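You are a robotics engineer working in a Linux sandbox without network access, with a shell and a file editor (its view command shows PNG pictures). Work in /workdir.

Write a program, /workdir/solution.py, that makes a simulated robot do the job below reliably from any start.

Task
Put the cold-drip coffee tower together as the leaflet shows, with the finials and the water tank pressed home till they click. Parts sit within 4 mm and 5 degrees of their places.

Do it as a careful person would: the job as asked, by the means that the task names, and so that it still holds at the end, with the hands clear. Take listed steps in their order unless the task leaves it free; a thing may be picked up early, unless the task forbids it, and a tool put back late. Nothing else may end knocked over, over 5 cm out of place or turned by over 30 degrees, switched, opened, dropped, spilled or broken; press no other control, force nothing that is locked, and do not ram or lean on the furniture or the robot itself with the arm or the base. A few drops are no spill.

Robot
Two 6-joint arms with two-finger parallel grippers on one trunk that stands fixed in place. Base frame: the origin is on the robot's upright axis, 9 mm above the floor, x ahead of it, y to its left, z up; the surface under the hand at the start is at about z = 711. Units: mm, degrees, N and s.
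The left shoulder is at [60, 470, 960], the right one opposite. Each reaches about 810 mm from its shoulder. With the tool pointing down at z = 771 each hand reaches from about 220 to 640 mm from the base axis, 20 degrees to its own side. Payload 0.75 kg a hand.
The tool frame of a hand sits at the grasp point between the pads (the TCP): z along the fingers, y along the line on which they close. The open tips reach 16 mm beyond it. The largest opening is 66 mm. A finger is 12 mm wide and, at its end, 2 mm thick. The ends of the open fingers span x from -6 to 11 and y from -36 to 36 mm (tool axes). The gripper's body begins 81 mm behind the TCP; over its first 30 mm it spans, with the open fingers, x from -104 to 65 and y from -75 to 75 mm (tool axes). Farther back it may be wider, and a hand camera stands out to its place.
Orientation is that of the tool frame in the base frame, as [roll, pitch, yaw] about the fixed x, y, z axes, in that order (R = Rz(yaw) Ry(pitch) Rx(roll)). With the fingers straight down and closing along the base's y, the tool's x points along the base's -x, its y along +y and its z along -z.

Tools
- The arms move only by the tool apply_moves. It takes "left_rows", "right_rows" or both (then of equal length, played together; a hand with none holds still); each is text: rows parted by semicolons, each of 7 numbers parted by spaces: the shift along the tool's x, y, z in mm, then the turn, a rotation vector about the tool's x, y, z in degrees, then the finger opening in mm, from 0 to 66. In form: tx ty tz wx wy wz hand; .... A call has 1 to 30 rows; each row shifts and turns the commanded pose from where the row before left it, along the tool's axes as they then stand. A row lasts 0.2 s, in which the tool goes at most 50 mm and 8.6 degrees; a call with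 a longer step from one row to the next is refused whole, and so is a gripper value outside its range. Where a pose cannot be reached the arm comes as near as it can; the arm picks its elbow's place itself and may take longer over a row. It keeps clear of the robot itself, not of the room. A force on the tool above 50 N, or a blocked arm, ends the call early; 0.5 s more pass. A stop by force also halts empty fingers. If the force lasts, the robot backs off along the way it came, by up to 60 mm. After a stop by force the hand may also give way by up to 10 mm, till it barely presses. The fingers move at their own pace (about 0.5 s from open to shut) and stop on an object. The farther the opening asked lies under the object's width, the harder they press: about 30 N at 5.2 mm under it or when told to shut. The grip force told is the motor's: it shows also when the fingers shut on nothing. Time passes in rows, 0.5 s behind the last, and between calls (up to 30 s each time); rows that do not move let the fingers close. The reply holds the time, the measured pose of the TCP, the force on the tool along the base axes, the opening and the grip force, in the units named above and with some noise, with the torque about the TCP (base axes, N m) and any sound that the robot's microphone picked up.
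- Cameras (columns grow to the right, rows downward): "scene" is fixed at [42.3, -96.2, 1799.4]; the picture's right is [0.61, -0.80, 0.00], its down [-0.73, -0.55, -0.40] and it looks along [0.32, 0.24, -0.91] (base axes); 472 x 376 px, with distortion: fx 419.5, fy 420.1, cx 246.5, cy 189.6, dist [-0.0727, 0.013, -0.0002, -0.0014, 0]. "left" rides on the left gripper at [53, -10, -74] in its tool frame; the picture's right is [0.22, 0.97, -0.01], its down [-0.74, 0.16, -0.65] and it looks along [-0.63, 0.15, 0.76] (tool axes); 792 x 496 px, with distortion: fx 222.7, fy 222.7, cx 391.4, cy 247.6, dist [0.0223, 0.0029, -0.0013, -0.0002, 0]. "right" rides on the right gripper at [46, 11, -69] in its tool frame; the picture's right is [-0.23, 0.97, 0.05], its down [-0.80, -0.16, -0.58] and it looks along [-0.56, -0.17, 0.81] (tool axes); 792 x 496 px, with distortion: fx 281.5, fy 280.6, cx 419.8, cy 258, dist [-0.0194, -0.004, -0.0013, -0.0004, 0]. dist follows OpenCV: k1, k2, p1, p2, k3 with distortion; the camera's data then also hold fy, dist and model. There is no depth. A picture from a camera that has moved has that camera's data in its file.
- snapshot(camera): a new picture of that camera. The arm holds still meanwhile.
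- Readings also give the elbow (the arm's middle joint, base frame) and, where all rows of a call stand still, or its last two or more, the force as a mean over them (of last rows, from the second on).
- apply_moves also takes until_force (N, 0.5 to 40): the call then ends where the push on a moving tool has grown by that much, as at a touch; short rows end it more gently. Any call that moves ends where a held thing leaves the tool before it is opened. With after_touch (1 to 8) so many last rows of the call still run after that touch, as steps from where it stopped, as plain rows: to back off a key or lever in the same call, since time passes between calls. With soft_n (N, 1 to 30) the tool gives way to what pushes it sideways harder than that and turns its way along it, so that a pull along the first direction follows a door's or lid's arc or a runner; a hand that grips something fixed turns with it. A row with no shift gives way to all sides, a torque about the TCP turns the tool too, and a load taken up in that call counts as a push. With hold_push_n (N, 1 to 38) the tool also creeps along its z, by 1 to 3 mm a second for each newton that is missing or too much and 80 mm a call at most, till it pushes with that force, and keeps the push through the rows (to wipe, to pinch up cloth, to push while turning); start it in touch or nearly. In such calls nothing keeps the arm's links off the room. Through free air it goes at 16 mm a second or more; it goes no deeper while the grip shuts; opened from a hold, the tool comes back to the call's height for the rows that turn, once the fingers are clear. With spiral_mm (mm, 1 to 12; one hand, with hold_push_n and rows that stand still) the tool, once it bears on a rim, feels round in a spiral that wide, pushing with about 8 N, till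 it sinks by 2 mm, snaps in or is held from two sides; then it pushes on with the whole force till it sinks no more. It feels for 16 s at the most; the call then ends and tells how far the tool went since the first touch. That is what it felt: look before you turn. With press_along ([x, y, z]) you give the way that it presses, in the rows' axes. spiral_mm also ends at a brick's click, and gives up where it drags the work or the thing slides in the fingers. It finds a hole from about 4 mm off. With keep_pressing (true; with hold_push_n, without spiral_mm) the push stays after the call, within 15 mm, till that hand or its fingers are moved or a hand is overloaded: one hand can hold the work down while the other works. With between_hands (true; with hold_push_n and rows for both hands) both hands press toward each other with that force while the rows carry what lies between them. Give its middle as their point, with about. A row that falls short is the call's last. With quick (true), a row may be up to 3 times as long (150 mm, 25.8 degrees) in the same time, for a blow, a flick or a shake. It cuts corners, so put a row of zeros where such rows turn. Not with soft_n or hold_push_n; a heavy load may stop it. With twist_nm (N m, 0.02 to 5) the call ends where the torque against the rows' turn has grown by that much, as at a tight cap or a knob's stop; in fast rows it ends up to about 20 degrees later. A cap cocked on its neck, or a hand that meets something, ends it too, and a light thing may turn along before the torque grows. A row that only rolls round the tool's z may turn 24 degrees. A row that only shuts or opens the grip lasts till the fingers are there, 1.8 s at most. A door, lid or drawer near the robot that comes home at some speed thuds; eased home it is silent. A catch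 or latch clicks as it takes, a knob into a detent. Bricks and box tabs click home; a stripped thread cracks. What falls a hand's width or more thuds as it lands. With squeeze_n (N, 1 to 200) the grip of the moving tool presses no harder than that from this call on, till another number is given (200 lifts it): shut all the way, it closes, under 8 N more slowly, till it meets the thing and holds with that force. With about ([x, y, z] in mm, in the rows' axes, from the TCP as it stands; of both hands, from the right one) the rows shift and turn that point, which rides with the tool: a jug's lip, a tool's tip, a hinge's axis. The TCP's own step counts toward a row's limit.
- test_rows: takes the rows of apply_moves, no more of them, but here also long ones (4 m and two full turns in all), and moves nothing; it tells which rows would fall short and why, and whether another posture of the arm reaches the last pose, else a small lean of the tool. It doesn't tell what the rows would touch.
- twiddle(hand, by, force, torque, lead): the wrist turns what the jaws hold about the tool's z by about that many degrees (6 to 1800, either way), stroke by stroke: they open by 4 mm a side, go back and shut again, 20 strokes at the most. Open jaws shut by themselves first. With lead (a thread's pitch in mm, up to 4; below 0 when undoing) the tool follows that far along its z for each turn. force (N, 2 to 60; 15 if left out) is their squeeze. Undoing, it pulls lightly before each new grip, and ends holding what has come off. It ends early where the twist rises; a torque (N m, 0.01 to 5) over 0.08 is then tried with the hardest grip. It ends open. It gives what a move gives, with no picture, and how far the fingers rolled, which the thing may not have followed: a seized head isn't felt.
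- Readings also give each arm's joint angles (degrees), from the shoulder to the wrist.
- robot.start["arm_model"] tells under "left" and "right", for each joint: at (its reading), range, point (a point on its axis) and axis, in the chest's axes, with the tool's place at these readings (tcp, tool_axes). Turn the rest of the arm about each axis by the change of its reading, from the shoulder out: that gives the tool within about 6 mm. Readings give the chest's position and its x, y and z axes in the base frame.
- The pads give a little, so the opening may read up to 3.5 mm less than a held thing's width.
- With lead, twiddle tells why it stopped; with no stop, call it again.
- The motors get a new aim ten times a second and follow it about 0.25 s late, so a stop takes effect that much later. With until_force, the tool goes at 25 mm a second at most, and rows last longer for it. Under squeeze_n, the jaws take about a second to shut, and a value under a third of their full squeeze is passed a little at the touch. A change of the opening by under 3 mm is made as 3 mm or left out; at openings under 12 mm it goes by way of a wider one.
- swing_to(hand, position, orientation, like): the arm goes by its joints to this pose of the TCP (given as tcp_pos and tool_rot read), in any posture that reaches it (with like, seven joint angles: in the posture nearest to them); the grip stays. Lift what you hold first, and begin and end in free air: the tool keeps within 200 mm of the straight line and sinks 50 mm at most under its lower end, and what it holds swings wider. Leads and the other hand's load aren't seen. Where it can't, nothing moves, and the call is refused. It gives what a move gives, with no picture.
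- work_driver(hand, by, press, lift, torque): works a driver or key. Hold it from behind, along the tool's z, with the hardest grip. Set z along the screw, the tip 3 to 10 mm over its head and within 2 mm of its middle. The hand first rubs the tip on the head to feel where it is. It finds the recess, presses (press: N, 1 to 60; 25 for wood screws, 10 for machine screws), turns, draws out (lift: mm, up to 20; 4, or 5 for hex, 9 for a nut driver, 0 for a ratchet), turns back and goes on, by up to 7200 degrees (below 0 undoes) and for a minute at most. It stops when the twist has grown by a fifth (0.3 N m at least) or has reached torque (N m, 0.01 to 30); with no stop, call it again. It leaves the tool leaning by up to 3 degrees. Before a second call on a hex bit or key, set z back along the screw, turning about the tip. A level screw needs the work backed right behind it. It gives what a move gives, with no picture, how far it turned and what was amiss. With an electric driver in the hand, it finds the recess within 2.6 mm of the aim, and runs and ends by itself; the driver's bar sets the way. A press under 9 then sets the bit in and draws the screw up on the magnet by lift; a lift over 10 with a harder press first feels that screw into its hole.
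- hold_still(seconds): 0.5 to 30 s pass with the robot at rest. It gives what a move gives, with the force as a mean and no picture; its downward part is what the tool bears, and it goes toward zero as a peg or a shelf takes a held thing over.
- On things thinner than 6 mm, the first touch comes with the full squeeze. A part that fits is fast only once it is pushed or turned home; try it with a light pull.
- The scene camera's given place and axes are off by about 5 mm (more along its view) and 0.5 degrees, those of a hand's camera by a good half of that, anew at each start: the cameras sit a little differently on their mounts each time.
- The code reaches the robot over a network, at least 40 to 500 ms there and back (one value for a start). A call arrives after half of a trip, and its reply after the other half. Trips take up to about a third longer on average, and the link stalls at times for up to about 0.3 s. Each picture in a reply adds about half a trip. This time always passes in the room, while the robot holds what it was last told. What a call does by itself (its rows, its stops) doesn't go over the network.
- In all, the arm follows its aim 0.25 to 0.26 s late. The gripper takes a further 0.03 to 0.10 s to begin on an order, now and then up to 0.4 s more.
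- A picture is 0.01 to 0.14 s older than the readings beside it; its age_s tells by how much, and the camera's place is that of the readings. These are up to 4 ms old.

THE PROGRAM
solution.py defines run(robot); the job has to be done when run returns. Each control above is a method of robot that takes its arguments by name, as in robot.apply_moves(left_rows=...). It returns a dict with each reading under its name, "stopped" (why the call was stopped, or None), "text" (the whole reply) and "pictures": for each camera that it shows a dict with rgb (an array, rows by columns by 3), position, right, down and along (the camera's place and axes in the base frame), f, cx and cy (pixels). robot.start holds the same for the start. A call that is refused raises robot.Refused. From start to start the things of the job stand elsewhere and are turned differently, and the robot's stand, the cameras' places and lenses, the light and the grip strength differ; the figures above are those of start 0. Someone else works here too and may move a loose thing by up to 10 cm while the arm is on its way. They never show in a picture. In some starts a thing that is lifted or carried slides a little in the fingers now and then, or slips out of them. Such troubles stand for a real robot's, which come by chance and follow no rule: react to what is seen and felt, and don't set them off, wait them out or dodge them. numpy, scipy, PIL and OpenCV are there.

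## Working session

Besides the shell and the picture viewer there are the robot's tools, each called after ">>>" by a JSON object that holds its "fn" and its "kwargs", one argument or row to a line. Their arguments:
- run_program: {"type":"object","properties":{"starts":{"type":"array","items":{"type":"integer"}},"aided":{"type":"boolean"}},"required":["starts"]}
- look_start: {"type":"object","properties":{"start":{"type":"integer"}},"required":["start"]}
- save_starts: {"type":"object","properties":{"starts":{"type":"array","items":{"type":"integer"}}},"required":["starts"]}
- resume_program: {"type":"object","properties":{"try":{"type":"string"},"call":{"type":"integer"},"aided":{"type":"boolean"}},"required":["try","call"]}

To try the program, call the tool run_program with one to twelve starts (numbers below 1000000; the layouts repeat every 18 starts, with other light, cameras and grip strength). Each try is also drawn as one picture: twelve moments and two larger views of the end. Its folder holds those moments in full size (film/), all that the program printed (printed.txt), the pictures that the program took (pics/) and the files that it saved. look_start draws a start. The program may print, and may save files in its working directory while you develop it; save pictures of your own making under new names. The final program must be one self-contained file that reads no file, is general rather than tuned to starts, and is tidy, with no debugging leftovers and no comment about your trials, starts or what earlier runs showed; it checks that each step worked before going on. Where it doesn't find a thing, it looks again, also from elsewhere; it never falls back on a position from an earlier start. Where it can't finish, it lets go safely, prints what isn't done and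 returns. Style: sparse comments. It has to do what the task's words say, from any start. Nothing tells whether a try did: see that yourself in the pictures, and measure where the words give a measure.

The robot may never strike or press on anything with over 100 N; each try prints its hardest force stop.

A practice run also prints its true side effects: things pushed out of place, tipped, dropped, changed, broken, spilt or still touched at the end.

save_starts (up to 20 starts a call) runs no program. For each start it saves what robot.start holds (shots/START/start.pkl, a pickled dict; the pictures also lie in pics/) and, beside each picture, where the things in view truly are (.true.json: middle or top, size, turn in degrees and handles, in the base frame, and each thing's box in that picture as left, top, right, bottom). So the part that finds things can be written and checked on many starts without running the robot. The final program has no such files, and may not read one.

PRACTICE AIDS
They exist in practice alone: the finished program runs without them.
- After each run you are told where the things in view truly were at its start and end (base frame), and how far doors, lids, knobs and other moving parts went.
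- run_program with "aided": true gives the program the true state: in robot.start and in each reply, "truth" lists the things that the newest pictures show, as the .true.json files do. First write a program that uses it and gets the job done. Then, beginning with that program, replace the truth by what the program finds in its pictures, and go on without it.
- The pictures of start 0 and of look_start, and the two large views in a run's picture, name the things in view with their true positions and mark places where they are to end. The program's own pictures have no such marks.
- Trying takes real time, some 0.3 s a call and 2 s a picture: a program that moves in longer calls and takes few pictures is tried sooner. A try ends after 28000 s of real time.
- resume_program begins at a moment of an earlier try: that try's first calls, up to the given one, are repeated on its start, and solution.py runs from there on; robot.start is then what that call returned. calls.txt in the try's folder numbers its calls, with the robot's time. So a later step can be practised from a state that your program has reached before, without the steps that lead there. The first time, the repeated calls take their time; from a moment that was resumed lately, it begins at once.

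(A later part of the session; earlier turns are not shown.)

```bash
cd /workdir && cat src/e_world.py src/f_find.py
```

```text
# ---------------------------------------------------------------- what is where

SCALE, TABLE = 0, 1
ARM_STATES = {"left": np.arange(2, 19), "right": np.arange(19, 36)}
# Joint offsets, shift and tilt of the arm's foot, shift and turn of its camera.
ARM_DOUBT = np.r_[np.radians([0.8, 0.5, 0.5, 2.5, 1.3, 2.7]), 4, 3, 1.5, [0.3 * DEG] * 2, 3, 3, 3, [0.2 * DEG] * 3]
VIEW_DOUBT = np.r_[[0.2] * 3, [0.07 * DEG] * 3]


def doubt(shift, rise, tilt, spin):
    return np.array([shift, shift, rise, tilt * DEG, tilt * DEG, spin * DEG])


class Thing:
    """A part or fixture. Its states are small motions from its anchor, which rides with the hand that holds it."""

    def __init__(self, kind, shape, index):
        self.kind, self.shape, self.index = kind, shape, index
        self.anchor, self.hand, self.grasp = np.eye(4), None, None
        self.built = self.clicked = self.vouched = False


class Outline:
    """The edge points that a view should show, and how they move with the world's states."""

    def __init__(self, world, view, things, spacing=4):
        world.aim(view)
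        self.view = view
        poses = {thing: world.pose(thing, view.postures) for thing in world.things}
        parts = [self.trace(thing, poses[thing], world.scale, spacing) for thing in things]
        points, tangents, curve = (np.concatenate(column) for column in zip(*parts))
        owner = np.repeat(np.arange(len(things)), [len(part[0]) for part in parts])
        uv = view.project(points)
        normals = view.normals(points, tangents, uv)
        seen = np.flatnonzero(~world.hidden(points, view.eye, poses))
        # Where the edges of two things run together, neither can claim what the picture shows.
        pairs = seen[cKDTree(np.c_[uv, 8 * normals * normals[:, :1]][seen]).query_pairs(2.8, output_type="ndarray")]
        seen = np.setdiff1d(seen, pairs[owner[pairs[:, 0]] != owner[pairs[:, 1]]])
        points, self.uv, self.normals, self.owner = points[seen], uv[seen], normals[seen], owner[seen]
        slope = (view.project(points[:, None] + 0.05 * np.eye(3)) - self.uv[:, None]).transpose(0, 2, 1) / 0.05
        wrench = np.dstack([slope, np.cross(points[:, None], slope)])
        camera = world.camera_motion(view)
        self.motion = np.zeros((len(points), 2, len(world.x) + 6))
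        for i in np.unique(self.owner):
            rows, thing = self.owner == i, things[i]
            self.motion[rows, :, :-6] = wrench[rows] @ (world.thing_motion(thing, view.postures) - camera)
            self.motion[rows, :, SCALE] = (slope[rows] * (points[rows] - poses[thing][:3, 3])[:, None]).sum(2) / world.scale
            if thing.hand != view.side:
                self.motion[rows, :, -6:] = -wrench[rows] @ lever(-view.eye)
        _, group, count = np.unique(self.owner * 100 + curve[seen], return_inverse=True, return_counts=True)
        self.pixels = norm((slope * self.normals[..., None]).sum(1))
        rough = np.array([thing.shape.rough for thing in things])[self.owner]
        self.weight = 1 / ((0.4 ** 2 + (rough * self.pixels) ** 2) * (1 + count[group] / 12))

    def trace(self, thing, pose, scale, spacing):
        points, tangents, curve = thing.shape.edges(unapply(pose, self.view.eye) / scale)
        points = apply(pose, points * scale)
        uv = self.view.project(points)
        length = np.cumsum(np.r_[0, spacing, np.minimum(norm(np.diff(uv, axis=0)), spacing)])
        keep = (np.diff(length // spacing) > 0) & self.view.shows(points, uv)
        return points[keep], tangents[keep] @ pose[:3, :3].T, curve[keep]

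    def measure(self, reach):
        self.offsets, self.strengths = self.view.crossings(self.uv, self.normals, reach)
        rows = (self.motion * self.normals[..., None]).sum(1)
        self.columns = np.flatnonzero(rows[:, :-6].any(0))
        self.rows, self.motion = np.c_[rows[:, self.columns], rows[:, -6:]], None

    def match(self, step, gate):
        """Each point's distance to its likeliest edge, and how much to trust it."""
        miss = self.offsets - (self.rows @ step)[:, None]
        best = (np.minimum(self.strengths, 10) ** 0.7 * np.exp(-0.5 * (miss / gate) ** 2)).argmax(1)[:, None]
        miss, strength = (np.take_along_axis(a, best, 1)[:, 0] for a in (miss, self.strengths))
        return miss, strength ** 2 / (strength ** 2 + 9) / (1 + (1.3 * miss / gate) ** 2) ** 2


class World:
    """One Gaussian belief over the kit's scale, the table, the arms' errors and every thing's pose."""

    def __init__(self, arms):
        self.arms, self.things, self.shunned = arms, [], []
        self.mean = np.r_[1.01, 719, np.zeros(34)]
        self.cov = np.diag(np.r_[0.05, 8, ARM_DOUBT, ARM_DOUBT] ** 2)
        self.x, self.posterior = self.mean.copy(), self.cov

    @property
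    def scale(self):
        return self.x[SCALE]

    @property
    def table(self):
        return self.x[TABLE]

    def all(self, kind):
        return [thing for thing in self.things if thing.kind == kind]

    def postures(self):
        return {side: arm.q for side, arm in self.arms.items()}

    def shape(self, kind):
        return SHAPES.get(kind) or board(*np.divide(FIXTURES[kind], self.scale))

    def add(self, kind):
        self.things.append(Thing(kind, self.shape(kind), len(self.x) + np.arange(6)))
        self.mean, self.x, self.cov = (np.pad(a, (0, 6)) for a in (self.mean, self.x, self.cov))
        return self.things[-1]

    def put(self, thing, pose, sigmas, hand=None, on=None):
        """Forgets where a thing was. It now is about at pose: in a hand, on another thing or on the table."""
        thing.anchor, thing.hand = pose, hand
        tie = np.zeros((6, len(self.x)))
        if on:
            arm = pose[:3, 3] - self.pose(on)[:3, 3]
            tie[:, on.index], tie[:3, SCALE] = lever(arm), arm / self.scale
        elif not hand:
            tie[2, [SCALE, TABLE]] = (pose[2, 3] - self.table) / self.scale, 1
        i, shared = thing.index, tie @ self.cov
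        self.x[i], self.mean[i] = 0, tie @ (self.mean - self.x)
        self.cov[i], self.cov[:, i] = shared, shared.T
        self.cov[np.ix_(i, i)] = shared @ tie.T + np.diag(sigmas ** 2)

    def carry(self, things, motion):
        for thing in things:
            thing.anchor = motion @ self.local(thing)
            self.x[thing.index] = self.mean[thing.index] = 0

    def loosen(self, index, sigmas):
        self.cov[index, index] += np.square(sigmas)

    def jolt(self, things, sigmas, about=None):
        """Allows for things having moved as one, turning about a point or else the first one's foot."""
        about = self.local(things[0])[:3, 3] if about is None else about
        motion = np.zeros((len(self.x), 6))
        for thing in things:
            motion[thing.index] = lever(self.local(thing)[:3, 3] - about) * sigmas
        self.cov = self.cov + motion @ motion.T

    def commit(self):
        self.mean, self.cov = self.x.copy(), self.posterior

    def revert(self):
        self.x = self.mean.copy()

    def footing(self, side):
        errors = self.x[ARM_STATES[side]]
        return frame(turn([*errors[9:11], 0]), SHOULDER[side] + errors[6:9]) @ frame(None, -SHOULDER[side])

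    def tool(self, side, q=None):
        q = self.arms[side].q if q is None else q
        return self.footing(side) @ chain(side, q + self.x[ARM_STATES[side][:6]])[0]

    def joints(self, side, pose, near=np.zeros(6)):
        return joints(side, inverse(self.footing(side)) @ pose, near) - self.x[ARM_STATES[side][:6]]

    def mount(self, side):
        return nudged(self.arms[side].mount, self.x[ARM_STATES[side][11:]])

    def local(self, thing):
        return nudged(thing.anchor, self.x[thing.index])

    def pose(self, thing, postures=None):
        if thing.hand:
            return self.tool(thing.hand, (postures or self.postures())[thing.hand]) @ self.local(thing)
        return self.local(thing)

    def cloud(self, thing):
        return apply(self.pose(thing), thing.shape.cloud * self.scale)

    def aim(self, view):
        view.pose = nudged(self.tool(view.side, view.postures[view.side]) @ self.mount(view.side), view.slack)

    def tool_motion(self, side, q):
        """The tool's twist about the base origin for a unit change of each state."""
        out, i = np.zeros((6, len(self.x))), ARM_STATES[side]
        _, points, axes = chain(side, q + self.x[i[:6]])
        out[:, i[:6]] = np.vstack([np.cross(points, axes).T, axes.T])
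        out[:, i[6:11]] = lever(-SHOULDER[side])[:, :5]
        return out

    def rider_motion(self, side, q, local, index):
        tool, out = self.tool(side, q), self.tool_motion(side, q)
        out[:, index] = lever(-apply(tool, local[:3, 3])) @ np.kron(np.eye(2), tool[:3, :3])
        return out

    def camera_motion(self, view):
        side = view.side
        return self.rider_motion(side, view.postures[side], self.mount(side), ARM_STATES[side][11:])

    def thing_motion(self, thing, postures):
        if thing.hand:
            return self.rider_motion(thing.hand, postures[thing.hand], self.local(thing), thing.index)
        out = np.zeros((6, len(self.x)))
        out[:, thing.index] = lever(-self.local(thing)[:3, 3])
        return out

    def hidden(self, points, eye, poses):
        out, rays = np.zeros(len(points), bool), unit(points - eye)
        for thing, pose in poses.items():
            shape = thing.shape
            middle = apply(pose, shape.middle * self.scale) - eye
            near = ~out & ((rays @ middle).clip(0) ** 2 >= middle @ middle - (shape.extent * self.scale) ** 2)
            if near.any() and not shape.clear:
                out[near] = shape.hides(unapply(pose, points[near]) / self.scale, unapply(pose, eye) / self.scale)
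        return out

    def view(self, side, picture):
        arm, postures = self.arms[side], self.postures()
        postures[side] = arm.joints_at(camera_pose(picture) @ inverse(arm.mount))
        view = View(side, picture, postures)
        self.aim(view)
        rays = view.rays(4)
        margin = 2 + np.sqrt(np.diag(self.cov)[ARM_STATES[side][11:14]].mean())
        depth = PLATE.depth(view.eye, rays, 4)
        for hand, q in postures.items():
            solids = hand_solids(self.tool(hand, q), self.arms[hand].width)
            for solid, pose in solids[:2 * len(FINGER)] if hand == side else solids + link_solids(hand, q):
                depth = np.minimum(depth, solid.depth(unapply(pose, view.eye), rays @ pose[:3, :3], margin))
        view.robot_depth = np.pad(depth[2:-2, 2:-2], 2).astype(np.float32)
        return view

    def support(self, views, things, blur):
        """For each thing, the sum of edge support along its outline, and how many points of that are seen from near."""
        total = np.zeros((2, len(things)))
        for view in views:
            outline = Outline(self, view, things)
            near = outline.pixels > 0.6
            for row, values in zip(total, (view.support(outline.uv, outline.normals, blur) * near, near)):
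                row += np.bincount(outline.owner, values, len(things))
        return total

    def search(self, views, things, cov, rng):
        """Moves the states, within their doubt, to where the things' outlines lie on edges."""
        outlines = [o for o in (Outline(self, view, things, 6) for view in views) if len(o.uv)]
        if not outlines:
            return
        root = np.linalg.cholesky(cov)
        spread = [o.motion[..., :-6] @ root for o in outlines]
        count = sum(len(s) for s in spread)
        _, size, ways = np.linalg.svd(np.vstack(spread).reshape(2 * count, -1), full_matrices=False)
        size, ways = size[:7] / np.sqrt(count) + 1e-6, ways[:7]
        best = np.zeros((1, len(ways)))
        for blur, scatter, tries in ((5, np.inf, 3000), (3, 4, 1000), (3, 2, 600), (1.5, 1.2, 600), (1.5, 0.6, 300)):
            if blur > max(1.5, size[0]):
                continue
            step = 1.3 if len(best) == 1 else np.minimum(0.8, scatter / size)
            guesses = np.vstack([best, np.resize(best, (tries, len(ways))) + rng.normal(size=(tries, len(ways))) * step])
            score = sum(o.view.support(o.uv + np.tensordot(guesses, s @ ways.T, (1, 2)), o.normals, blur).sum(1)
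                        for o, s in zip(outlines, spread)) / count - 0.003 * (guesses ** 2).sum(1)
            best = guesses[np.argsort(-score)[:20]]
        self.x = self.x + root @ (best[0] @ ways)

    def fit(self, views, things, gates=(2.5, 1.5, 1.0)):
        """Fits all states to the edges. Tells for each thing how much of its outline matched, of how many points."""
        n = len(self.x)
        prior = block_diag(np.linalg.inv(self.cov), *[np.diag(VIEW_DOUBT ** -2)] * len(views))
        for gate in gates:
            outlines = []
            for k, view in enumerate(views):
                outline = Outline(self, view, things)
                if len(outline.uv):
                    outline.measure(2 * gate + 1)
                    outlines.append((outline, np.r_[outline.columns, n + 6 * k + np.arange(6)]))
            so_far = np.concatenate([self.x - self.mean] + [view.slack for view in views])
            step = np.zeros(len(so_far))
            for _ in range(5):
                info, pull = prior.copy(), -prior @ (so_far + step)
                matched, count = np.zeros((2, len(things)))
                for outline, i in outlines:
                    miss, trust = outline.match(step[i], gate)
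                    weighted = outline.rows.T * trust * outline.weight
                    info[np.ix_(i, i)] += weighted @ outline.rows
                    pull[i] += weighted @ miss
                    matched += np.bincount(outline.owner, trust, len(things))
                    count += np.bincount(outline.owner, None, len(things))
                step += np.linalg.solve(info, pull)
            self.x = self.x + step[:n]
            for view, change in zip(views, step[n:].reshape(-1, 6)):
                view.slack = view.slack + change
                self.aim(view)
        cov = np.linalg.inv(info)[:n, :n]
        self.posterior = (cov + cov.T) / 2
        return {thing: (m / max(c, 1), c) for thing, m, c in zip(things, matched, count)}


# ---------------------------------------------------------------- finding things

COLOURS = {"coaster": (5.0, 0.28, 0.68), "beaker": (4.96, 0.17, 0.24), "long post": (4.25, 0.42, 0.62),
           "short post": (4.7, 0.34, 0.65), "filter shelf": (4.66, 0.23, 0.32), "valve shelf": (5.17, 0.18, 0.48),
           "cup": (4.67, 0.47, 0.78), "sieve": (5.18, 0.05, 0.09), "spreader": (5.4, 0.04, 0.1),
           "valve": (4.58, 0.37, 0.97), "lid": (4.56, 0.28, 0.37), "finial": (4.61, 0.38, 1.04), "tank": (4.99, -0.05, -0.06)}
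USUAL_RESTS = {"long post": [(0, 84.5, 0)], "short post": [(0, 65, 0)], "tank": [(np.pi / 2, 28, 2 * np.pi)],
               "leaflet": [(-60 * DEG, 132, 0.8)]}
ORDER = (["coaster", "beaker"] + ["long post"] * 3 + ["filter shelf", "cup", "sieve", "spreader"] + ["short post"] * 3
         + ["valve shelf"] + ["finial"] * 3 + ["valve", "tank", "lid"])


def grid(xs, ys, step):
    x, y = np.meshgrid(np.arange(*xs, step), np.arange(*ys, step), indexing="ij")
    return np.dstack([x, y, np.zeros(x.shape)])


def evidence(view, shape, scale, rots, places, blur, every=1):
    """Edge support for many poses of a shape, and how much of each the view shows."""
    support, weight = np.zeros((2, len(places)))
    middle = places + rots @ shape.middle * scale
    sharp = view.focal[0] / norm(middle - view.eye)
    slack = shape.extent * sharp[:, None]
    inside = (np.abs(view.project(middle) - view.size / 2) < view.size / 2 + slack).all(1)
    near = np.flatnonzero(inside & (sharp > (0.45 if every > 2 and shape.extent < 150 else 0.33)))
    for i in np.array_split(near, len(near) // 1500 + 1):
        if len(i):
            points, tangents = shape.sketch(rots[i], places[i], view.eye, every)
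            points, tangents = np.float32(points * scale + places[i, None]), np.float32(tangents)
            uv = view.project(points)
            seen = (view.shows(points, uv) & view.unclaimed(uv)) * np.minimum(1, sharp[i, None] / 0.9) ** 2
            support[i] = (view.support(uv, view.normals(points, tangents, uv), blur) * seen).mean(1)
            weight[i] = seen.mean(1)
    return np.array([support, weight])


def calibrate(world, views, rng):
    """Finds the tower's base while the cameras still point degrees off, and learns the arms' errors from it."""
    cells = grid((240, 560), (-280, 330), 7) + world.table * UP
    places = cells.reshape(-1, 3)
    rots = np.broadcast_to(np.eye(3), (len(places), 3, 3))
    maps = []
    for view in views:
        scores = [evidence(view, SHAPES["base"], scale, rots, places, 5, 2) for scale in (0.92, 1.01, 1.1)]
        maps.append(maximum_filter(np.max([s / (w + 0.3) for s, w in scores], 0).reshape(cells.shape[:2]), 7).ravel())
    peak = gaussian_filter(np.square(maps).sum(0).reshape(cells.shape[:2]), 2).argmax()
    views = [views[i] for i in np.argsort([-m[peak] for m in maps])]
    base = world.add("base")
    world.put(base, frame(None, places[peak]), doubt(12, 0.1, 0.03, 5))
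    prior, good = (world.mean, world.cov), []
    for view in views:
        world.search([view], [base], world.cov, rng)
        if not good:
            base.anchor = max((base.anchor @ frame(rot_z(a * DEG)) for a in range(0, 120, 3)),
                              key=lambda anchor: hole_support(world, base, anchor, [view]))
        share, count = world.fit([view], [base])[base]
        if share > 0.4 and count > 100:
            good.append(view)
            world.commit()
        else:
            world.revert()
    base.anchor = max((base.anchor @ frame(rot_z(a * DEG)) for a in range(0, 120, 2)),
                      key=lambda anchor: hole_support(world, base, anchor, good))
    world.mean, world.cov = prior
    world.fit(good, [base])
    return good


def hole_support(world, base, anchor, views):
    pose = nudged(anchor, world.x[base.index])
    points, tangents, _ = joined(base.shape.curves[-3:])
    points, tangents = apply(pose, points * world.scale), tangents @ pose[:3, :3].T
    total = 0
    for view in views:
        world.aim(view)
        uv = view.project(points)
        total += view.support(uv, view.normals(points, tangents, uv), 1.5) @ view.shows(points, uv)
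    return total


def tone(world, shape, pose, views):
    """Lightness and two hues of what the views show where a shape would be, as logarithms."""
    points = apply(pose, thinned(shape.middle + 0.85 * (shape.cloud - shape.middle), 60) * world.scale)
    found = [np.zeros((1, 3))]
    for view in views:
        if norm(pose[:3, 3] - view.eye) < 2.5 * view.focal[0]:
            uv = view.project(points)
            found.append(sample(view.rgb, uv)[view.shows(points, uv) & view.unclaimed(uv)])
    return np.median(np.log(np.vstack(found) + 12) @ TONES.T, 0) / [1.74, 1, 1]


def rate(world, shape, rots, places, views, blur, every=1):
    support, weight = sum(evidence(view, shape, world.scale, rots, places, blur, every) for view in views)
    return support / (weight + 0.4)


def likeness(world, kind, pose, views):
    shape = world.shape(kind)
    edges = rate(world, shape, pose[None, :3, :3], pose[None, :3, 3], views, 1.5)[0]
    if kind not in COLOURS:
        return edges
    off = (tone(world, shape, pose, views) - COLOURS[kind]) / [0.2, 0.09, 0.1 + 0.15 * COLOURS[kind][2]]
    return edges * (0.3 + 0.7 * np.exp(-(off @ off) / 12))


def open_cells(world, views, cells, shape, height):
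    """The cells that no known thing fills and round which the views show unclaimed edges."""
    points = cells + (world.table + height) * UP
    total, weight = np.zeros((2,) + cells.shape[:2])
    for view in views:
        uv = view.project(points)
        seen = view.shows(points, uv) * np.minimum(1, view.focal[0] / norm(points - view.eye)) ** 2
        total += sample(view.busy(), uv / 4) * seen
        weight += seen
    busy = gaussian_filter(total / (weight + 0.3), 0.6 * shape.extent / norm(cells[0, 1] - cells[0, 0])).ravel()
    points = points.reshape(-1, 3)
    for thing in world.things:
        if not thing.hand:
            busy[thing.shape.distance(unapply(world.pose(thing), points) / world.scale) < 0] = 0
    return points[busy >= min(0.13, busy.max())]


def candidates(world, kind, rest, views, region, rng, count=6):
    """The best poses for a kind of thing that rests a given way somewhere in a region."""
    shape, (lean, height, period) = world.shape(kind), rest
    step = 12 if shape.extent > 150 else 8 if period else 5
    middles = open_cells(world, views, grid(*region, step), shape, height * world.scale)
    turns = max(1, int(period * shape.extent / 12))
    guesses = np.array([np.c_[middles[:, :2], np.full(len(middles), period * (k / turns - 0.5))] for k in range(turns)])
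    guesses = guesses.reshape(-1, 3)

    def poses(g):
        rots = Rotation.from_rotvec(np.outer(g[:, 2], UP)).as_matrix() @ rot_y(lean)
        return rots, g * [1, 1, 0] + (height * UP - rots @ shape.middle) * world.scale + world.table * UP

    def distinct(g, score, apart, most):
        g, kept = g[np.argsort(-score)], []
        while len(g) and len(kept) < most:
            kept.append(g[0])
            g = g[norm((g - g[0]) * [1, 1, shape.extent / 2]) > apart]
        return np.array(kept)

    score = rate(world, shape, *poses(guesses), views, 5 if period else 3, 4)
    guesses = guesses[np.argsort(-score)[:1500]]
    guesses = distinct(guesses, rate(world, shape, *poses(guesses), views, 3), 9, 4 * count)
    for blur, scatter in ((3, 2.5), (1.5, 1.2), (1.5, 0.6)):
        jitter = rng.normal(size=(24, 3)) * scatter * [1, 1, bool(period) / shape.extent]
        jitter[0] = 0
        tries = guesses[:, None] + jitter
        score = rate(world, shape, *poses(tries.reshape(-1, 3)), views, blur).reshape(tries.shape[:2])
        guesses = tries[np.arange(len(tries)), score.argmax(1)]
    return [frame(*pose) for pose in zip(*poses(distinct(guesses, score.max(1), 12, count)))]


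def claim(world, thing, views):
    """Marks the pixels that a thing explains."""
    points = apply(world.pose(thing), thing.shape.cloud * world.scale)
    for view in views:
        world.aim(view)
        ahead = unapply(view.pose, points)[:, 2] > 20
        if ahead.sum() > 2:
            hull = cv2.convexHull(view.project(points[ahead]).round().astype(np.int32))
            cv2.fillConvexPoly(view.claimed, hull, 1)
            cv2.polylines(view.claimed, [hull], True, 1, 4)


def identify(world, kinds, views, region, rng, least, any_way=False):
    """Yields (kind, pose) for as many of these kinds as it finds, the likeliest first. The caller claims each."""
    kinds, pool = list(kinds), []
    for kind in dict.fromkeys(kinds):
        rests = USUAL_RESTS.get(kind, []) + world.shape(kind).rests()
        for rest in rests if any_way and kind in SHAPES else rests[:1]:
            pool += [(likeness(world, kind, pose, views), kind, pose)
                     for pose in candidates(world, kind, rest, views, region, rng)]
    while pool:
        pool.sort(key=lambda entry: entry[0])
        score, kind, pose = pool.pop()
        if kind in kinds and score > least and not overlaps(world, kind, pose):
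            now = likeness(world, kind, pose, views)
            if now < score - 0.02:
                pool.append((now, kind, pose))
            else:
                kinds.remove(kind)
                yield kind, pose


def overlaps(world, kind, pose):
    points = apply(pose, thinned(world.shape(kind).cloud, 80) * world.scale)
    return any(np.mean(thing.shape.distance(unapply(world.pose(thing), points) / world.scale) < -3) > 0.2
               for thing in world.things)


def lies_flat(thing, pose):
    return abs(pose[2, 2]) > 0.999 and thing.kind not in ("long post", "short post", "valve")


def settle(world, thing, pose):
    """Notes a thing as resting on the table at about this pose."""
    world.put(thing, pose, doubt(3, 0.3, 0.3, 3) if lies_flat(thing, pose) else doubt(3, 2, 3, 4))
```

```bash
cd /workdir && cat src/g_plan.py
```

```text
# ---------------------------------------------------------------- planning

HOME = np.radians([0, -35, 115, 0, 85, 0])
LIMITS = np.radians([[-120, -100, 24, -170, -100, -170], [120, 66, 172, 170, 121, 170]])
# Where the fingers take each turned part: (height, radius, how far beyond the TCP, favourite lean from the part's axis).
GRIPS = {"coaster": (9.3, 30, 12, 10), "beaker": (58, 28, 9, 20), "long post": (105, 10, 10, 30), "cup": (54, 27, 9, 20),
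         "sieve": (36.5, 6.5, 11, 10), "spreader": (10, 30, 11, 10), "short post": (73, 10, 10, 30),
         "finial": (9, 9, 11, 20), "valve": (39, 16.8, 9, 20), "tank": (65, 28, 2, 60), "lid": (21, 8, 11, 20)}
SHELF_PAD = 12.0
SIGHT_LINES = np.array([(0, -14, 0), (0, -7, 0), (0, 0, 0), (0, 7, 0), (0, 14, 0), (-20, 0, -15), (-40, 0, -20)])
WORST, DETOUR = 30.0, 5.0

Grasp = namedtuple("Grasp", "side pose width")
Station = namedtuple("Station", "pose above q cost")
Option = namedtuple("Option", "cost grasp stations")


class Trouble(Exception):
    pass


def other(side):
    return HANDS[side == "left"]


def grasps(thing, side, scale):
    """Tool poses in the part's frame; each stands for all its turns about the part's axis."""
    if thing.kind in GRIPS:
        height, radius, pad, favourite = GRIPS[thing.kind]
        at, width, leans = UP * height, 2 * radius, range(0, 161, 10)
    else:
        outer = POST_CIRCLE / 2 + thing.shape.rounding
        at, width = np.array([0, -(outer + thing.shape.bore) / 2, 6.5]), outer - thing.shape.bore
        pad, favourite, leans = SHELF_PAD, 0, range(-30, 31, 10)
    for lean, roll in itertools.product(leans, (0, np.pi)):
        rot = tool_rot(np.pi * (lean < 0), abs(lean) * DEG, roll)
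        pose = frame(rot, at * scale - pad * rot[:, 2])
        if min(solid.distance(unapply(pose, thing.shape.cloud * scale)).min() for solid in PALM) > 8:
            cost = ((abs(lean) - favourite) / 25) ** 2 + bool(roll and lean) * (0.5 + abs(lean) / 40)
            yield Option(min(cost, 6 + cost / 6), Grasp(side, pose, width * scale), ())


def spins(thing):
    return [frame(rot_z(a * DEG)) for a in range(0, 360, 15 if thing.kind in GRIPS else 120)]


def span(width):
    return min(WIDEST, width + 12)


def strain(q):
    """How awkward a posture is for fine work."""
    room = np.minimum(q - LIMITS[0], LIMITS[1] - q) / DEG
    if room.min() < 0 or abs(q[4]) < 10 * DEG:
        return np.inf
    return (np.exp(-room / 9).sum() * 3 + 6 * np.exp(-(abs(q[4]) / DEG - 10) / 7)
            + 0.25 * q[3] ** 2 + 0.06 * q[5] ** 2)


class Room:
    """What one arm and its load have to keep clear of."""

    def __init__(self, world, side, without=(), other_arm=()):
        self.world, self.side = world, side
        clouds = [world.cloud(thing) for thing in world.things if thing not in without and thing.hand != side]
        far = other(side)
        for q in other_arm:
            clouds += [apply(pose, solid.cloud) for solid, pose in
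                       hand_solids(world.tool(far, q), world.arms[far].width) + link_solids(far, q)]
        self.clouds = clouds = clouds + world.shunned
        self.middles = np.array([cloud.mean(0) for cloud in clouds])
        self.extents = np.array([norm(cloud - cloud.mean(0)).max() for cloud in clouds])

    def distance(self, solid, pose, scale=1.0):
        middle, extent = apply(pose, solid.middle * scale), solid.extent * scale + 45
        own = apply(pose, solid.cloud * scale)
        least = min(own[:, 2].min() - self.world.table, 45)
        if middle[0] - extent < PLATE.corners[:, 0].max():
            least = min(least, PLATE.distance(own).min())
        for i in np.flatnonzero(norm(self.middles - middle) < self.extents + extent):
            points = self.clouds[i][norm(self.clouds[i] - middle) < extent]
            if len(points):
                least = min(least, solid.distance(unapply(pose, points) / scale).min() * scale)
        return least

    def clearances(self, q, opening):
        """Free space round the fingers, and round the rest of the arm."""
        solids = hand_solids(self.world.tool(self.side, q), opening) + link_solids(self.side, q)[1:]
        found = [(solid is FINGER[0], self.distance(solid, pose)) for solid, pose in solids]
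        return min(d for tip, d in found if tip), min(d for tip, d in found if not tip)

    def clearance(self, q, opening, load=None):
        least = min(self.clearances(q, opening))
        if load:
            shape, local = load
            least = min(least, self.distance(shape, self.world.tool(self.side, q) @ local, self.world.scale))
        return least

    def station(self, thing, grasp, pose, bound, sunk):
        """The best way for the hand to stand at a part in this pose, and where above that it is free."""
        world, side, opening, best = self.world, self.side, span(grasp.width), None
        leeway = 2.0 if thing.hand == side else 0.0
        overhang = PLATE.corners[:, 0].max() + 30 - apply(pose, thing.shape.cloud * world.scale)[:, 0].min()
        tools = [pose @ spin @ grasp.pose for spin in spins(thing)]
        options = [(tool, world.joints(side, tool, HOME / 4)) for tool in tools if abs(tool[2, 1]) < 0.55 and tool[2, 2] < 0.4]
        for cost, i in sorted((strain(q) + 8 * tool[2, 1] ** 2, i) for i, (tool, q) in enumerate(options)):
            if cost >= bound:
                break
            tool, q = options[i]
            fingers, rest = self.clearances(q, opening)
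            if fingers + leeway < 0.5 or rest + leeway < 4:
                continue
            cost += 3 * np.exp(-max(fingers, 0) / 3) + 6 * np.exp(-(rest - 4) / 6)
            for rise in sunk + np.arange(35, 180, 20):
                above = shifted(tool, [max(overhang, 0), 0, rise])
                high = world.joints(side, above, q)
                if cost + strain(high) / 2 >= bound or min(self.clearances(high, opening)) + leeway < 4:
                    break
                if self.clearance(high, opening, (thing.shape, inverse(grasp.pose))) > 24:
                    bound = cost + strain(high) / 2
                    best = Station(tool, above, q, bound)
                    break
        return best

    def route(self, start, goal, opening, load, barred, rng):
        """Postures to swing through, with as wide a margin as there is room for."""
        world, side, stops = self.world, self.side, []
        for q in (start, goal):
            tool = world.tool(side, q)
            for rise, back in ((60, 0), (130, 0), (130, 50), (230, 0), (220, 100), (40, 110), (130, 200)):
                stops.append(world.joints(side, shifted(tool, rise * UP - back * rot_z(q[0])[:, 0]), q))
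            stops += [np.r_[q[0], HOME[1:]], np.r_[q[0], HOME[1:3], q[3:]], np.r_[q[0], np.radians([-35, 95, 0, 70, 0])]]
        for margin in (35, 24, 14):
            stops = [q for q in stops if (q > LIMITS[0]).all() and (q < LIMITS[1]).all()]
            way = self.shortest([start, goal] + stops, opening, load, barred, margin)
            if way:
                return way
            stops += [q + 0.25 * rng.normal(size=6) for q in stops[:20]]
        raise Trouble("the %s arm has no free way" % side)

    def shortest(self, nodes, opening, load, barred, margin):
        """The shortest way from the first posture to the second by way of the others, or None."""
        free = [min(margin, self.clearance(q, opening, load) - 5) for q in nodes[:2]] + [margin] * len(nodes)
        blocked = [any(np.allclose(q, bad, atol=0.03) for bad in barred) for q in nodes]

        def clear(a, b):
            path = np.linspace(nodes[a], nodes[b], int(np.abs(nodes[b] - nodes[a]) @ [20, 20, 15, 8, 8, 4]) + 3)
            track = np.array([chain(self.side, q)[0][:3, 3] for q in path])
            needed = np.minimum(free[a] + 0.1 * norm(track - track[0]), free[b] + 0.1 * norm(track - track[-1]))
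            return (track[:, 2].min() > track[[0, -1], 2].min() - 40
                    and all(self.clearance(q, opening, load) >= min(least, margin) for q, least in zip(path, needed)))

        queue, reached = [(0.0, 0.0, [0])], set()
        while queue:
            _, length, way = heapq.heappop(queue)
            if way[-1] in reached or (len(way) > 1 and not clear(*way[-2:])):
                continue
            if way[-1] == 1:
                return [nodes[i] for i in way[1:]]
            reached.add(way[-1])
            for i, q in enumerate(nodes):
                if not blocked[i] or (i == 1 and len(way) > 1):
                    further = length + 0.5 + np.abs(q - nodes[way[-1]]).max()
                    heapq.heappush(queue, (further + np.abs(nodes[1] - q).max(), further, way + [i]))
        return None


class Planner:
    """Chooses hand, grasp and stations for taking one part to a pose, by way of the table if need be."""

    def __init__(self, world, thing, mat):
        self.world, self.thing, self.mat = world, thing, mat
        self.rooms = {side: Room(world, side, [thing]) for side in HANDS}
        self.bare = [option for side in HANDS for option in grasps(thing, side, world.scale)]

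    def best(self, options, pose, sunk=0.0, bound=WORST):
        """The cheapest of the options once it also has to stand at this pose, or None."""
        found = None
        for cost, grasp, stations in sorted(options, key=lambda option: option.cost):
            station = cost < bound and self.rooms[grasp.side].station(self.thing, grasp, pose, bound - cost, sunk)
            if station:
                bound = cost + station.cost
                found = Option(bound, grasp, stations + (station,))
        return found

    def every(self, pose, sunk=0.0):
        return [found for found in (self.best([option], pose, sunk) for option in self.bare) if found]

    def effort(self):
        option = self.best(self.bare, self.world.pose(self.thing))
        return option.cost if option else 2 * WORST

    def starts(self):
        thing = self.thing
        if thing.hand:
            return [Option(0.0, thing.grasp._replace(pose=inverse(self.world.local(thing))), ())]
        return self.every(self.world.pose(thing))

    def spots(self, mat):
        """Poses in which the part could wait on the table."""
        world, shape, scale = self.world, self.thing.shape, self.world.scale
        taken = np.vstack([world.cloud(thing) for thing in world.things if thing is not self.thing])
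        free = cKDTree(taken[:, :2]).query(mat[:, :2])[0] - shape.extent * scale
        reach = np.array([norm((mat - SHOULDER[side])[:, :2]) for side in HANDS])
        places = []
        for awkward in [reach.max(0)] * 5 + list(np.abs(reach - 450)):
            score = awkward - 2 * np.minimum(free, 60) + 1e4 * (free < 6)
            places.append(mat[np.argmin(score + sum(1e3 * (norm(mat - place) < 70) for place in places))])
        rests = [rest for rest in shape.rests() if 75 * DEG < rest[0] < 105 * DEG or not rest[0] and shape.stands]
        for place, (lean, height, period) in itertools.product(places * bool(free.max() >= 6), rests):
            for angle in np.arange(0, period + 1e-6 * (not period), 45 * DEG):
                rot = rot_z(angle) @ rot_y(lean)
                yield frame(rot, place + world.table * UP + (height * UP - rot @ shape.middle) * scale)

    def park(self):
        """The option for setting the part down well away from the tower, and the spot."""
        away = norm((self.mat - self.world.pose(self.world.all("base")[0])[:3, 3])[:, :2]) > 200 + self.thing.shape.extent
        starts = self.starts()
        found = [(self.best(starts, spot), spot) for spot in self.spots(self.mat[away])]
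        found = [(option, spot) for option, spot in found if option]
        if not found:
            raise Trouble("there is no room to put the %s down" % self.thing.kind)
        return min(found, key=lambda entry: entry[0].cost)

    def plan(self, goal, sunk, rng):
        """The option to carry out next, and the spot on the table where it ends, unless it ends at the goal."""
        starts = self.starts()
        chosen, via = self.best(starts, goal, sunk), None
        bound = chosen.cost - DETOUR if chosen else 2 * WORST
        if bound > DETOUR:
            ends, spots = self.every(goal, sunk), list(self.spots(self.mat))
            least = min([option.cost for option in ends] + [bound])
            for spot in spots:
                first = self.best(starts, spot, 0, bound - least)
                second = first and self.best(ends, spot, 0, bound - first.cost)
                if second:
                    chosen, via, bound = first, spot, first.cost + second.cost
            for spot in rng.permutation(spots):
                if ends and not chosen:
                    chosen, via = self.best(starts, spot), spot
        if not chosen:
            raise Trouble("no hand can bring the %s to its place" % self.thing.kind)
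        return chosen, via


def viewpoint(world, side, target, other_arm, steep, load):
    """A posture from which this hand's camera has a near and free view of a point, or None."""
    room, far, options = Room(world, side, other_arm=other_arm), other(side), []
    poses = {thing: world.pose(thing) for thing in world.things if not thing.hand}
    solids = hand_solids(world.tool(far, other_arm[-1]), world.arms[far].width) + [(PLATE, np.eye(4))]
    for distance, height, swerve in itertools.product((190, 240, 300, 380), (20, 32, 45, 60), range(-60, 61, 20)):
        heading = bearing(target - SHOULDER[side]) + swerve * DEG
        ray = rot_z(heading) @ rot_y(height * DEG)[:, 0]
        eye, rot = target - distance * ray, tool_rot(heading, (72 - height) * DEG)
        q = world.joints(side, frame(rot, eye - rot @ world.mount(side)[:3, 3]), HOME)
        if (q > LIMITS[0] + 0.05).all() and (q < LIMITS[1] - 0.05).all() and abs(q[4]) > 8 * DEG:
            points = target - 25 * ray + SIGHT_LINES @ rot_z(heading).T
            hidden = world.hidden(points, eye, poses)
            for solid, pose in solids:
                hidden |= solid.depth(unapply(pose, eye), unit(points - eye) @ pose[:3, :3], 5) < distance
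            options.append((distance / 100 + abs(height - steep) / 25 + abs(swerve) / 80 + 5 * hidden.mean(), len(options), q))
    return next((q for _, _, q in sorted(options) if room.clearance(q, WIDEST, load) > 40), None)
```

```bash
cd /workdir && sed -n 1,290p src/h_job.py
```

```text
# ---------------------------------------------------------------- looking and moving

# Hand poses that together see the whole mat, for the right arm: (bearing, distance, tilt, roll, swerve).
SURVEY = [(0, 280, -15, 0, 0), (-20, 220, -15, -50, 0), (-20, 340, -15, -80, 0), (-20, 460, -15, -80, 0),
          (0, 460, -15, -80, 0), (15, 470, 0, 0, 0), (50, 460, 15, -40, 0), (40, 220, 15, -40, 0), (50, 280, 15, -40, 0),
          (60, 400, -15, 40, 0), (62, 400, 35, 20, -25), (44, 410, 35, 60, 25)]

# How much of a part's outline usually matches edges, where that isn't 0.6; and the share of it that counts as seen.
USUAL_MATCH = {"coaster": 0.5, "beaker": 0.38, "cup": 0.4, "finial": 0.42, "valve": 0.45, "tank": 0.36}
LEAST_MATCH = 0.5


def log(*a):
    pass


def shown(pose, goal):
    return (gap(goal, pose) / [1, 1, 1, DEG, DEG, DEG]).round(1)


class Lost(Exception):
    """Raised with a thing that is not where it should be."""


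def spread_over(world):
    """Places on the table between the things that lie on it."""
    cells = grid((215, 800), (-800, 800), 15).reshape(-1, 3)
    middles = [world.cloud(thing).mean(0)[:2] for thing in world.things]
    return cells[Delaunay(middles).find_simplex(cells[:, :2]) >= 0]


class Rig:
    """The two arms with their cameras, and what they know of the table."""

    def __init__(self, robot):
        self.robot = robot
        self.arms = {side: Arm(robot, side) for side in HANDS}
        self.world = World(self.arms)
        self.rng = np.random.default_rng(0)
        self.base = self.region = self.mat = None

    def tower(self):
        return [thing for thing in self.world.things if thing.built]

    def missing(self):
        return list((Counter(ORDER + list(FIXTURES)) - Counter(thing.kind for thing in self.world.things)).elements())

    def held(self, side):
        return next((thing for thing in self.world.things if thing.hand == side), None)

    def load(self, side):
        thing = self.held(side)
        return thing and (thing.shape, self.world.local(thing))

    def look(self, side):
        reply = self.robot.snapshot(camera=side)
        self.arms[side].listen(reply)
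        return self.world.view(side, reply["pictures"][side])

    def survey(self):
        views = []
        for arm in self.arms.values():
            arm.swing(HOME)
        for side, arm in self.arms.items():
            sign = DEG if side == "right" else -DEG
            for angle, distance, tilt, roll, swerve in SURVEY:
                at = SHOULDER[side] + rot_z(sign * angle)[:, 0] * distance - 5 * UP
                arm.swing(joints(side, frame(tool_rot(sign * (angle + swerve), tilt * DEG, sign * roll), at)))
                arm.rest()
                views.append(self.look(side))
            arm.swing(HOME)
        self.take_in(views)

    def take_in(self, views):
        world = self.world
        if len(calibrate(world, views, self.rng)) < 2:
            raise Trouble("the base is not in sight")
        self.base = world.things[0]
        self.base.built = True
        y = world.pose(self.base)[1, 3]
        self.region = (170, 800), (y - 610, y + 610)
        self.take_stock([kind for kind in ORDER if kind != "tank"], views, self.region, 0.3, False)
        world.fit(views, world.things)
        self.take_stock(self.missing(), views, self.region, 0.2, True)
        world.fit(views, [thing for thing in world.things if thing.kind in SHAPES])
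        world.commit()
        self.mat = spread_over(world)
        log("missing", self.missing(), "scale", world.scale, "table", world.table)

    def take_stock(self, kinds, views, region, least, any_way):
        world, found = self.world, []
        for view in views:
            view.claimed[:] = 0
        for thing in world.things:
            claim(world, thing, views)
        for kind, pose in identify(world, kinds, views, region, self.rng, least, any_way):
            found.append(world.add(kind))
            settle(world, found[-1], pose)
            claim(world, found[-1], views)
        return found

    def match(self, views, group, others, cov):
        """Fits a group of things from where they should be, and from where a search puts them if that is much better."""
        world = self.world

        def fit():
            for view in views:
                view.slack = np.zeros(6)
            found = world.fit(views, group + others)
            shares, counts = np.array([found[thing] for thing in group]).T
            return shares / [USUAL_MATCH.get(thing.kind, 0.6) for thing in group] @ counts / max(counts.sum(), 20)

        start = world.x
        quality, kept = fit(), (world.x, world.posterior)
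        if quality < 0.85:
            world.x = start
            world.search(views, group, cov, self.rng)
            searched = fit()
            log("    searched %.2f %.2f" % (quality, searched))
            if searched > quality + 0.1:
                return searched
            world.x, world.posterior = kept
        return quality

    def observe(self, views, thing, tower=()):
        """Refines the belief from new pictures, if they show the thing about where it should be."""
        world, tower = self.world, [part for part in tower if part is not thing]
        standing = self.match(views, tower, [], world.cov) if tower else 1
        if standing < LEAST_MATCH:
            log("  obs tower %.2f BAD" % standing)
            world.revert()
            raise Lost(self.base)
        quality = self.match(views, [thing], tower, world.posterior if tower else world.cov)
        log("  obs %s %.2f tower %.2f" % (thing.kind, quality, standing), "BAD" * bool(quality < LEAST_MATCH))
        if quality < LEAST_MATCH:
            world.revert()
            return False
        world.commit()
        return True

    def strays(self, views):
        """The things that these views should show clearly, and don't."""
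        things = [thing for thing in self.world.things
                  if not (thing.hand or thing.vouched or thing.built and thing is not self.base)]
        found = self.world.support(views, things, 3)
        log("   near", *["%s %.2f/%d" % (t.kind, s / c, c) for t, s, c in zip(things, *found) if c > 20 and s < 0.3 * c])
        return [thing for thing, support, count in zip(things, *found)
                if count > 15 + thing.shape.extent / 2 and support < 0.14 * count]

    def confirm(self, thing, side):
        """Checks that a loose part and its neighbours still lie where they were, and measures the part afresh."""
        world, views = self.world, [self.look(side)]
        world.loosen(thing.index, doubt(2.5, 0.3, 0.3, 3) if lies_flat(thing, world.pose(thing)) else doubt(2.5, 1.5, 2, 4))
        for stray in self.strays(views) if self.observe(views, thing) else [thing]:
            raise Lost(stray)

    def searches(self, middle):
        """Looks round a place, then farther and farther off. Yields the views, their region and the least likeness."""
        views, (x, y) = [], middle[:2]
        ring = [(x - 90, y), (x + 60, y + 110), (x + 60, y - 110)]
        everywhere = grid((300, 700), self.region[1], 240).reshape(-1, 3)[:, :2]
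        for reach, least, spots in ((150, 0.33, [(x, y)]), (240, 0.28, ring), (1500, 0.22, everywhere)):
            for spot, side in itertools.product(spots, HANDS):
                if norm(spot - SHOULDER[side][:2]) < 800 and self.watch(side, np.r_[spot, self.world.table], steep=60):
                    self.arms[side].rest()
                    views.append(self.look(side))
            yield views, np.clip([(x - reach, x + reach), (y - reach, y + reach)], *np.array(self.region).T[..., None]), least

    def seek(self, kind, middle):
        """Finds a thing that is missing, and with it any others that prove to have moved."""
        world = self.world
        for views, region, least in self.searches(middle):
            strays = [thing for thing in self.strays(views) if not thing.built]
            world.things = [thing for thing in world.things if thing not in strays]
            found = self.take_stock([kind] + [thing.kind for thing in strays], views, region, least, True)
            for thing in found + strays:
                thing.vouched = True
                log("  found" if thing in found else "  stray", thing.kind, world.pose(thing)[:3, 3], world.pose(thing)[2, 2].round(2))
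                if thing in found and thing.kind in SHAPES:
                    self.observe(views, thing)
                elif thing in strays and thing.kind != kind and thing.kind in self.missing():
                    world.things.append(thing)
            if any(thing.kind == kind for thing in found):
                return True
            if kind in FIXTURES:
                break
        return False

    def seek_tower(self):
        world, tower = self.world, self.tower()
        for views, region, least in self.searches(world.pose(self.base)[:3, 3]):
            rest = world.things = [thing for thing in world.things if not thing.built]
            found = self.take_stock(["base"], views, region, least, False)
            world.things = tower + [thing for thing in rest if thing not in found]
            if found:
                old, fits = world.pose(self.base), []
                for angle in np.radians(np.arange(-60, 60, 3)):
                    pose = frame(rot_z(angle) @ old[:3, :3], np.r_[world.pose(found[0])[:2, 3], old[2, 3]])
                    world.carry(tower, pose @ inverse(world.pose(self.base)))
                    fits.append((world.support(views, tower, 1.5)[0].sum(), angle, pose))
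                world.carry(tower, max(fits)[2] @ inverse(world.pose(self.base)))
                world.jolt(tower, doubt(3, 0.1, 0.02, 3))
                log("  found tower", world.pose(self.base)[:3, 3], max(fits)[1] / DEG)
                if self.match(views, tower, [], world.cov) > LEAST_MATCH:
                    world.commit()
                    self.base.vouched = True
                    return
                world.revert()
        raise Trouble("the tower is nowhere in sight")

    def travel(self, side, goal):
        """Swings an arm to a posture, round whatever is in the way."""
        arm, world, barred = self.arms[side], self.world, []
        room = Room(world, side, other_arm=[self.arms[other(side)].q])
        while np.abs(goal - arm.q).max() > 4 * DEG:
            if len(barred) > 3:
                raise Trouble("the %s arm is blocked" % side)
            world.loosen(ARM_STATES[side][:9], [0.06 * DEG] * 6 + [0.5] * 3)
            for q in room.route(arm.q, goal, arm.width, self.load(side), barred, self.rng):
                arm.swing(q)
                self.feel(self.held(side))
                if np.abs(q - arm.q).max() > 4 * DEG:
                    log("  swing STOP", arm.stopped, (q - arm.q) / DEG)
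                    barred.append(q)
                    break

    def feel(self, thing):
        """Checks by the grip's width that a part is between the fingers."""
        if thing and abs(self.arms[thing.grasp.side].width - thing.grasp.width + 0.5) > 5:
            log("  WIDTH", self.arms[thing.grasp.side].width)
            raise Lost(thing)

    def watch(self, side, target, planned=(), steep=30):
        q = viewpoint(self.world, side, target, [self.arms[other(side)].q, *planned], steep, self.load(side))
        if q is not None:
            with contextlib.suppress(Trouble):
                self.travel(side, q)
                return True
        return False

    def glide(self, side, goal, step):
        """Takes the tool to a pose, easing out; on a way down it is over the goal before it arrives."""
        arm, world = self.arms[side], self.world
        start, path = world.tool(side), [arm.q]
        move = gap(start, goal)
        count = int(norm(move * [1, 1, 1, 150, 150, 150]) / step * 1.4) + 1
        haste = np.array([1.4, 1.4, 1, 1.4, 1.4, 1.4])
        for share in np.sin(np.arange(1, count + 1) / count * np.pi / 2) ** 1.3:
            path.append(world.joints(side, nudged(start, move * np.minimum(1, share * haste)), path[-1]))
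        arm.follow(path[1:], keep=0.9)
        log("    glide", shown(world.tool(side), goal), arm.force, arm.stopped or "")

    def inch(self, side, wanted, way, stride, firm=False):
        """Steps along a way, correcting what is off it, till the wanted shift is made or something resists."""
        arm, pushes, owed = self.arms[side], [1.0], 0.0
        while wanted() @ way > 0.7 and len(pushes) < 40:
            ahead = wanted() @ way
            step, off = min(ahead + 0.3, np.clip(ahead / 2, 2.2, stride)), wanted() - ahead * way
            arm.shift(step * way + off * max(0, 1 - 0.7 * firm / (norm(off) + 1e-6)))
            owed = 0.7 * max(owed, 0) + step - ahead + wanted() @ way
            rise = -arm.force @ way - np.median(pushes)
            pushes.append(-arm.force @ way)
            log("      inch", wanted().round(1), "step %.1f owed %.1f" % (step, owed), arm.force, arm.stopped or "")
            if arm.stopped or owed > 4 + firm or (rise > 3 + 3 * firm and owed > 0.8 and len(pushes) > 2):
                return False
        return True


# ---------------------------------------------------------------- the job

# Where each part goes: (what carries it, height of its foot on that, how deep it slides in or on).
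SEATS = {"coaster": ("base", 21.8, 3), "beaker": ("coaster", 12, 0), "long post": ("base", 6.8, 15.3),
         "filter shelf": ("base", 127.7, 32.5), "cup": ("filter shelf", -8, 18), "sieve": ("cup", 22, 44),
         "spreader": ("cup", 60.3, 6), "short post": ("long post", 131.2, 22), "valve shelf": ("base", 226.4, 22),
         "finial": ("short post", 98, 12), "valve": ("valve shelf", -16, 26), "tank": ("valve", 34, 14),
         "lid": ("tank", 86, 5)}
CLICKS = ("finial", "tank")
ATTEMPTS, PECKS, HARDEST_PUSH = 10, 8, 38

Seat = namedtuple("Seat", "host offset depth")


def facing(thing, pose, like):
    """The one of a part's equivalent poses that is turned most like another."""
    rot = pose[:3, :3].T @ like[:3, :3]
    angle = np.arctan2(rot[1, 0] - rot[0, 1], rot[0, 0] + rot[1, 1])
    return pose @ frame(rot_z(angle if thing.kind in GRIPS else angle - wrap(angle, 2 * np.pi / 3)))
```

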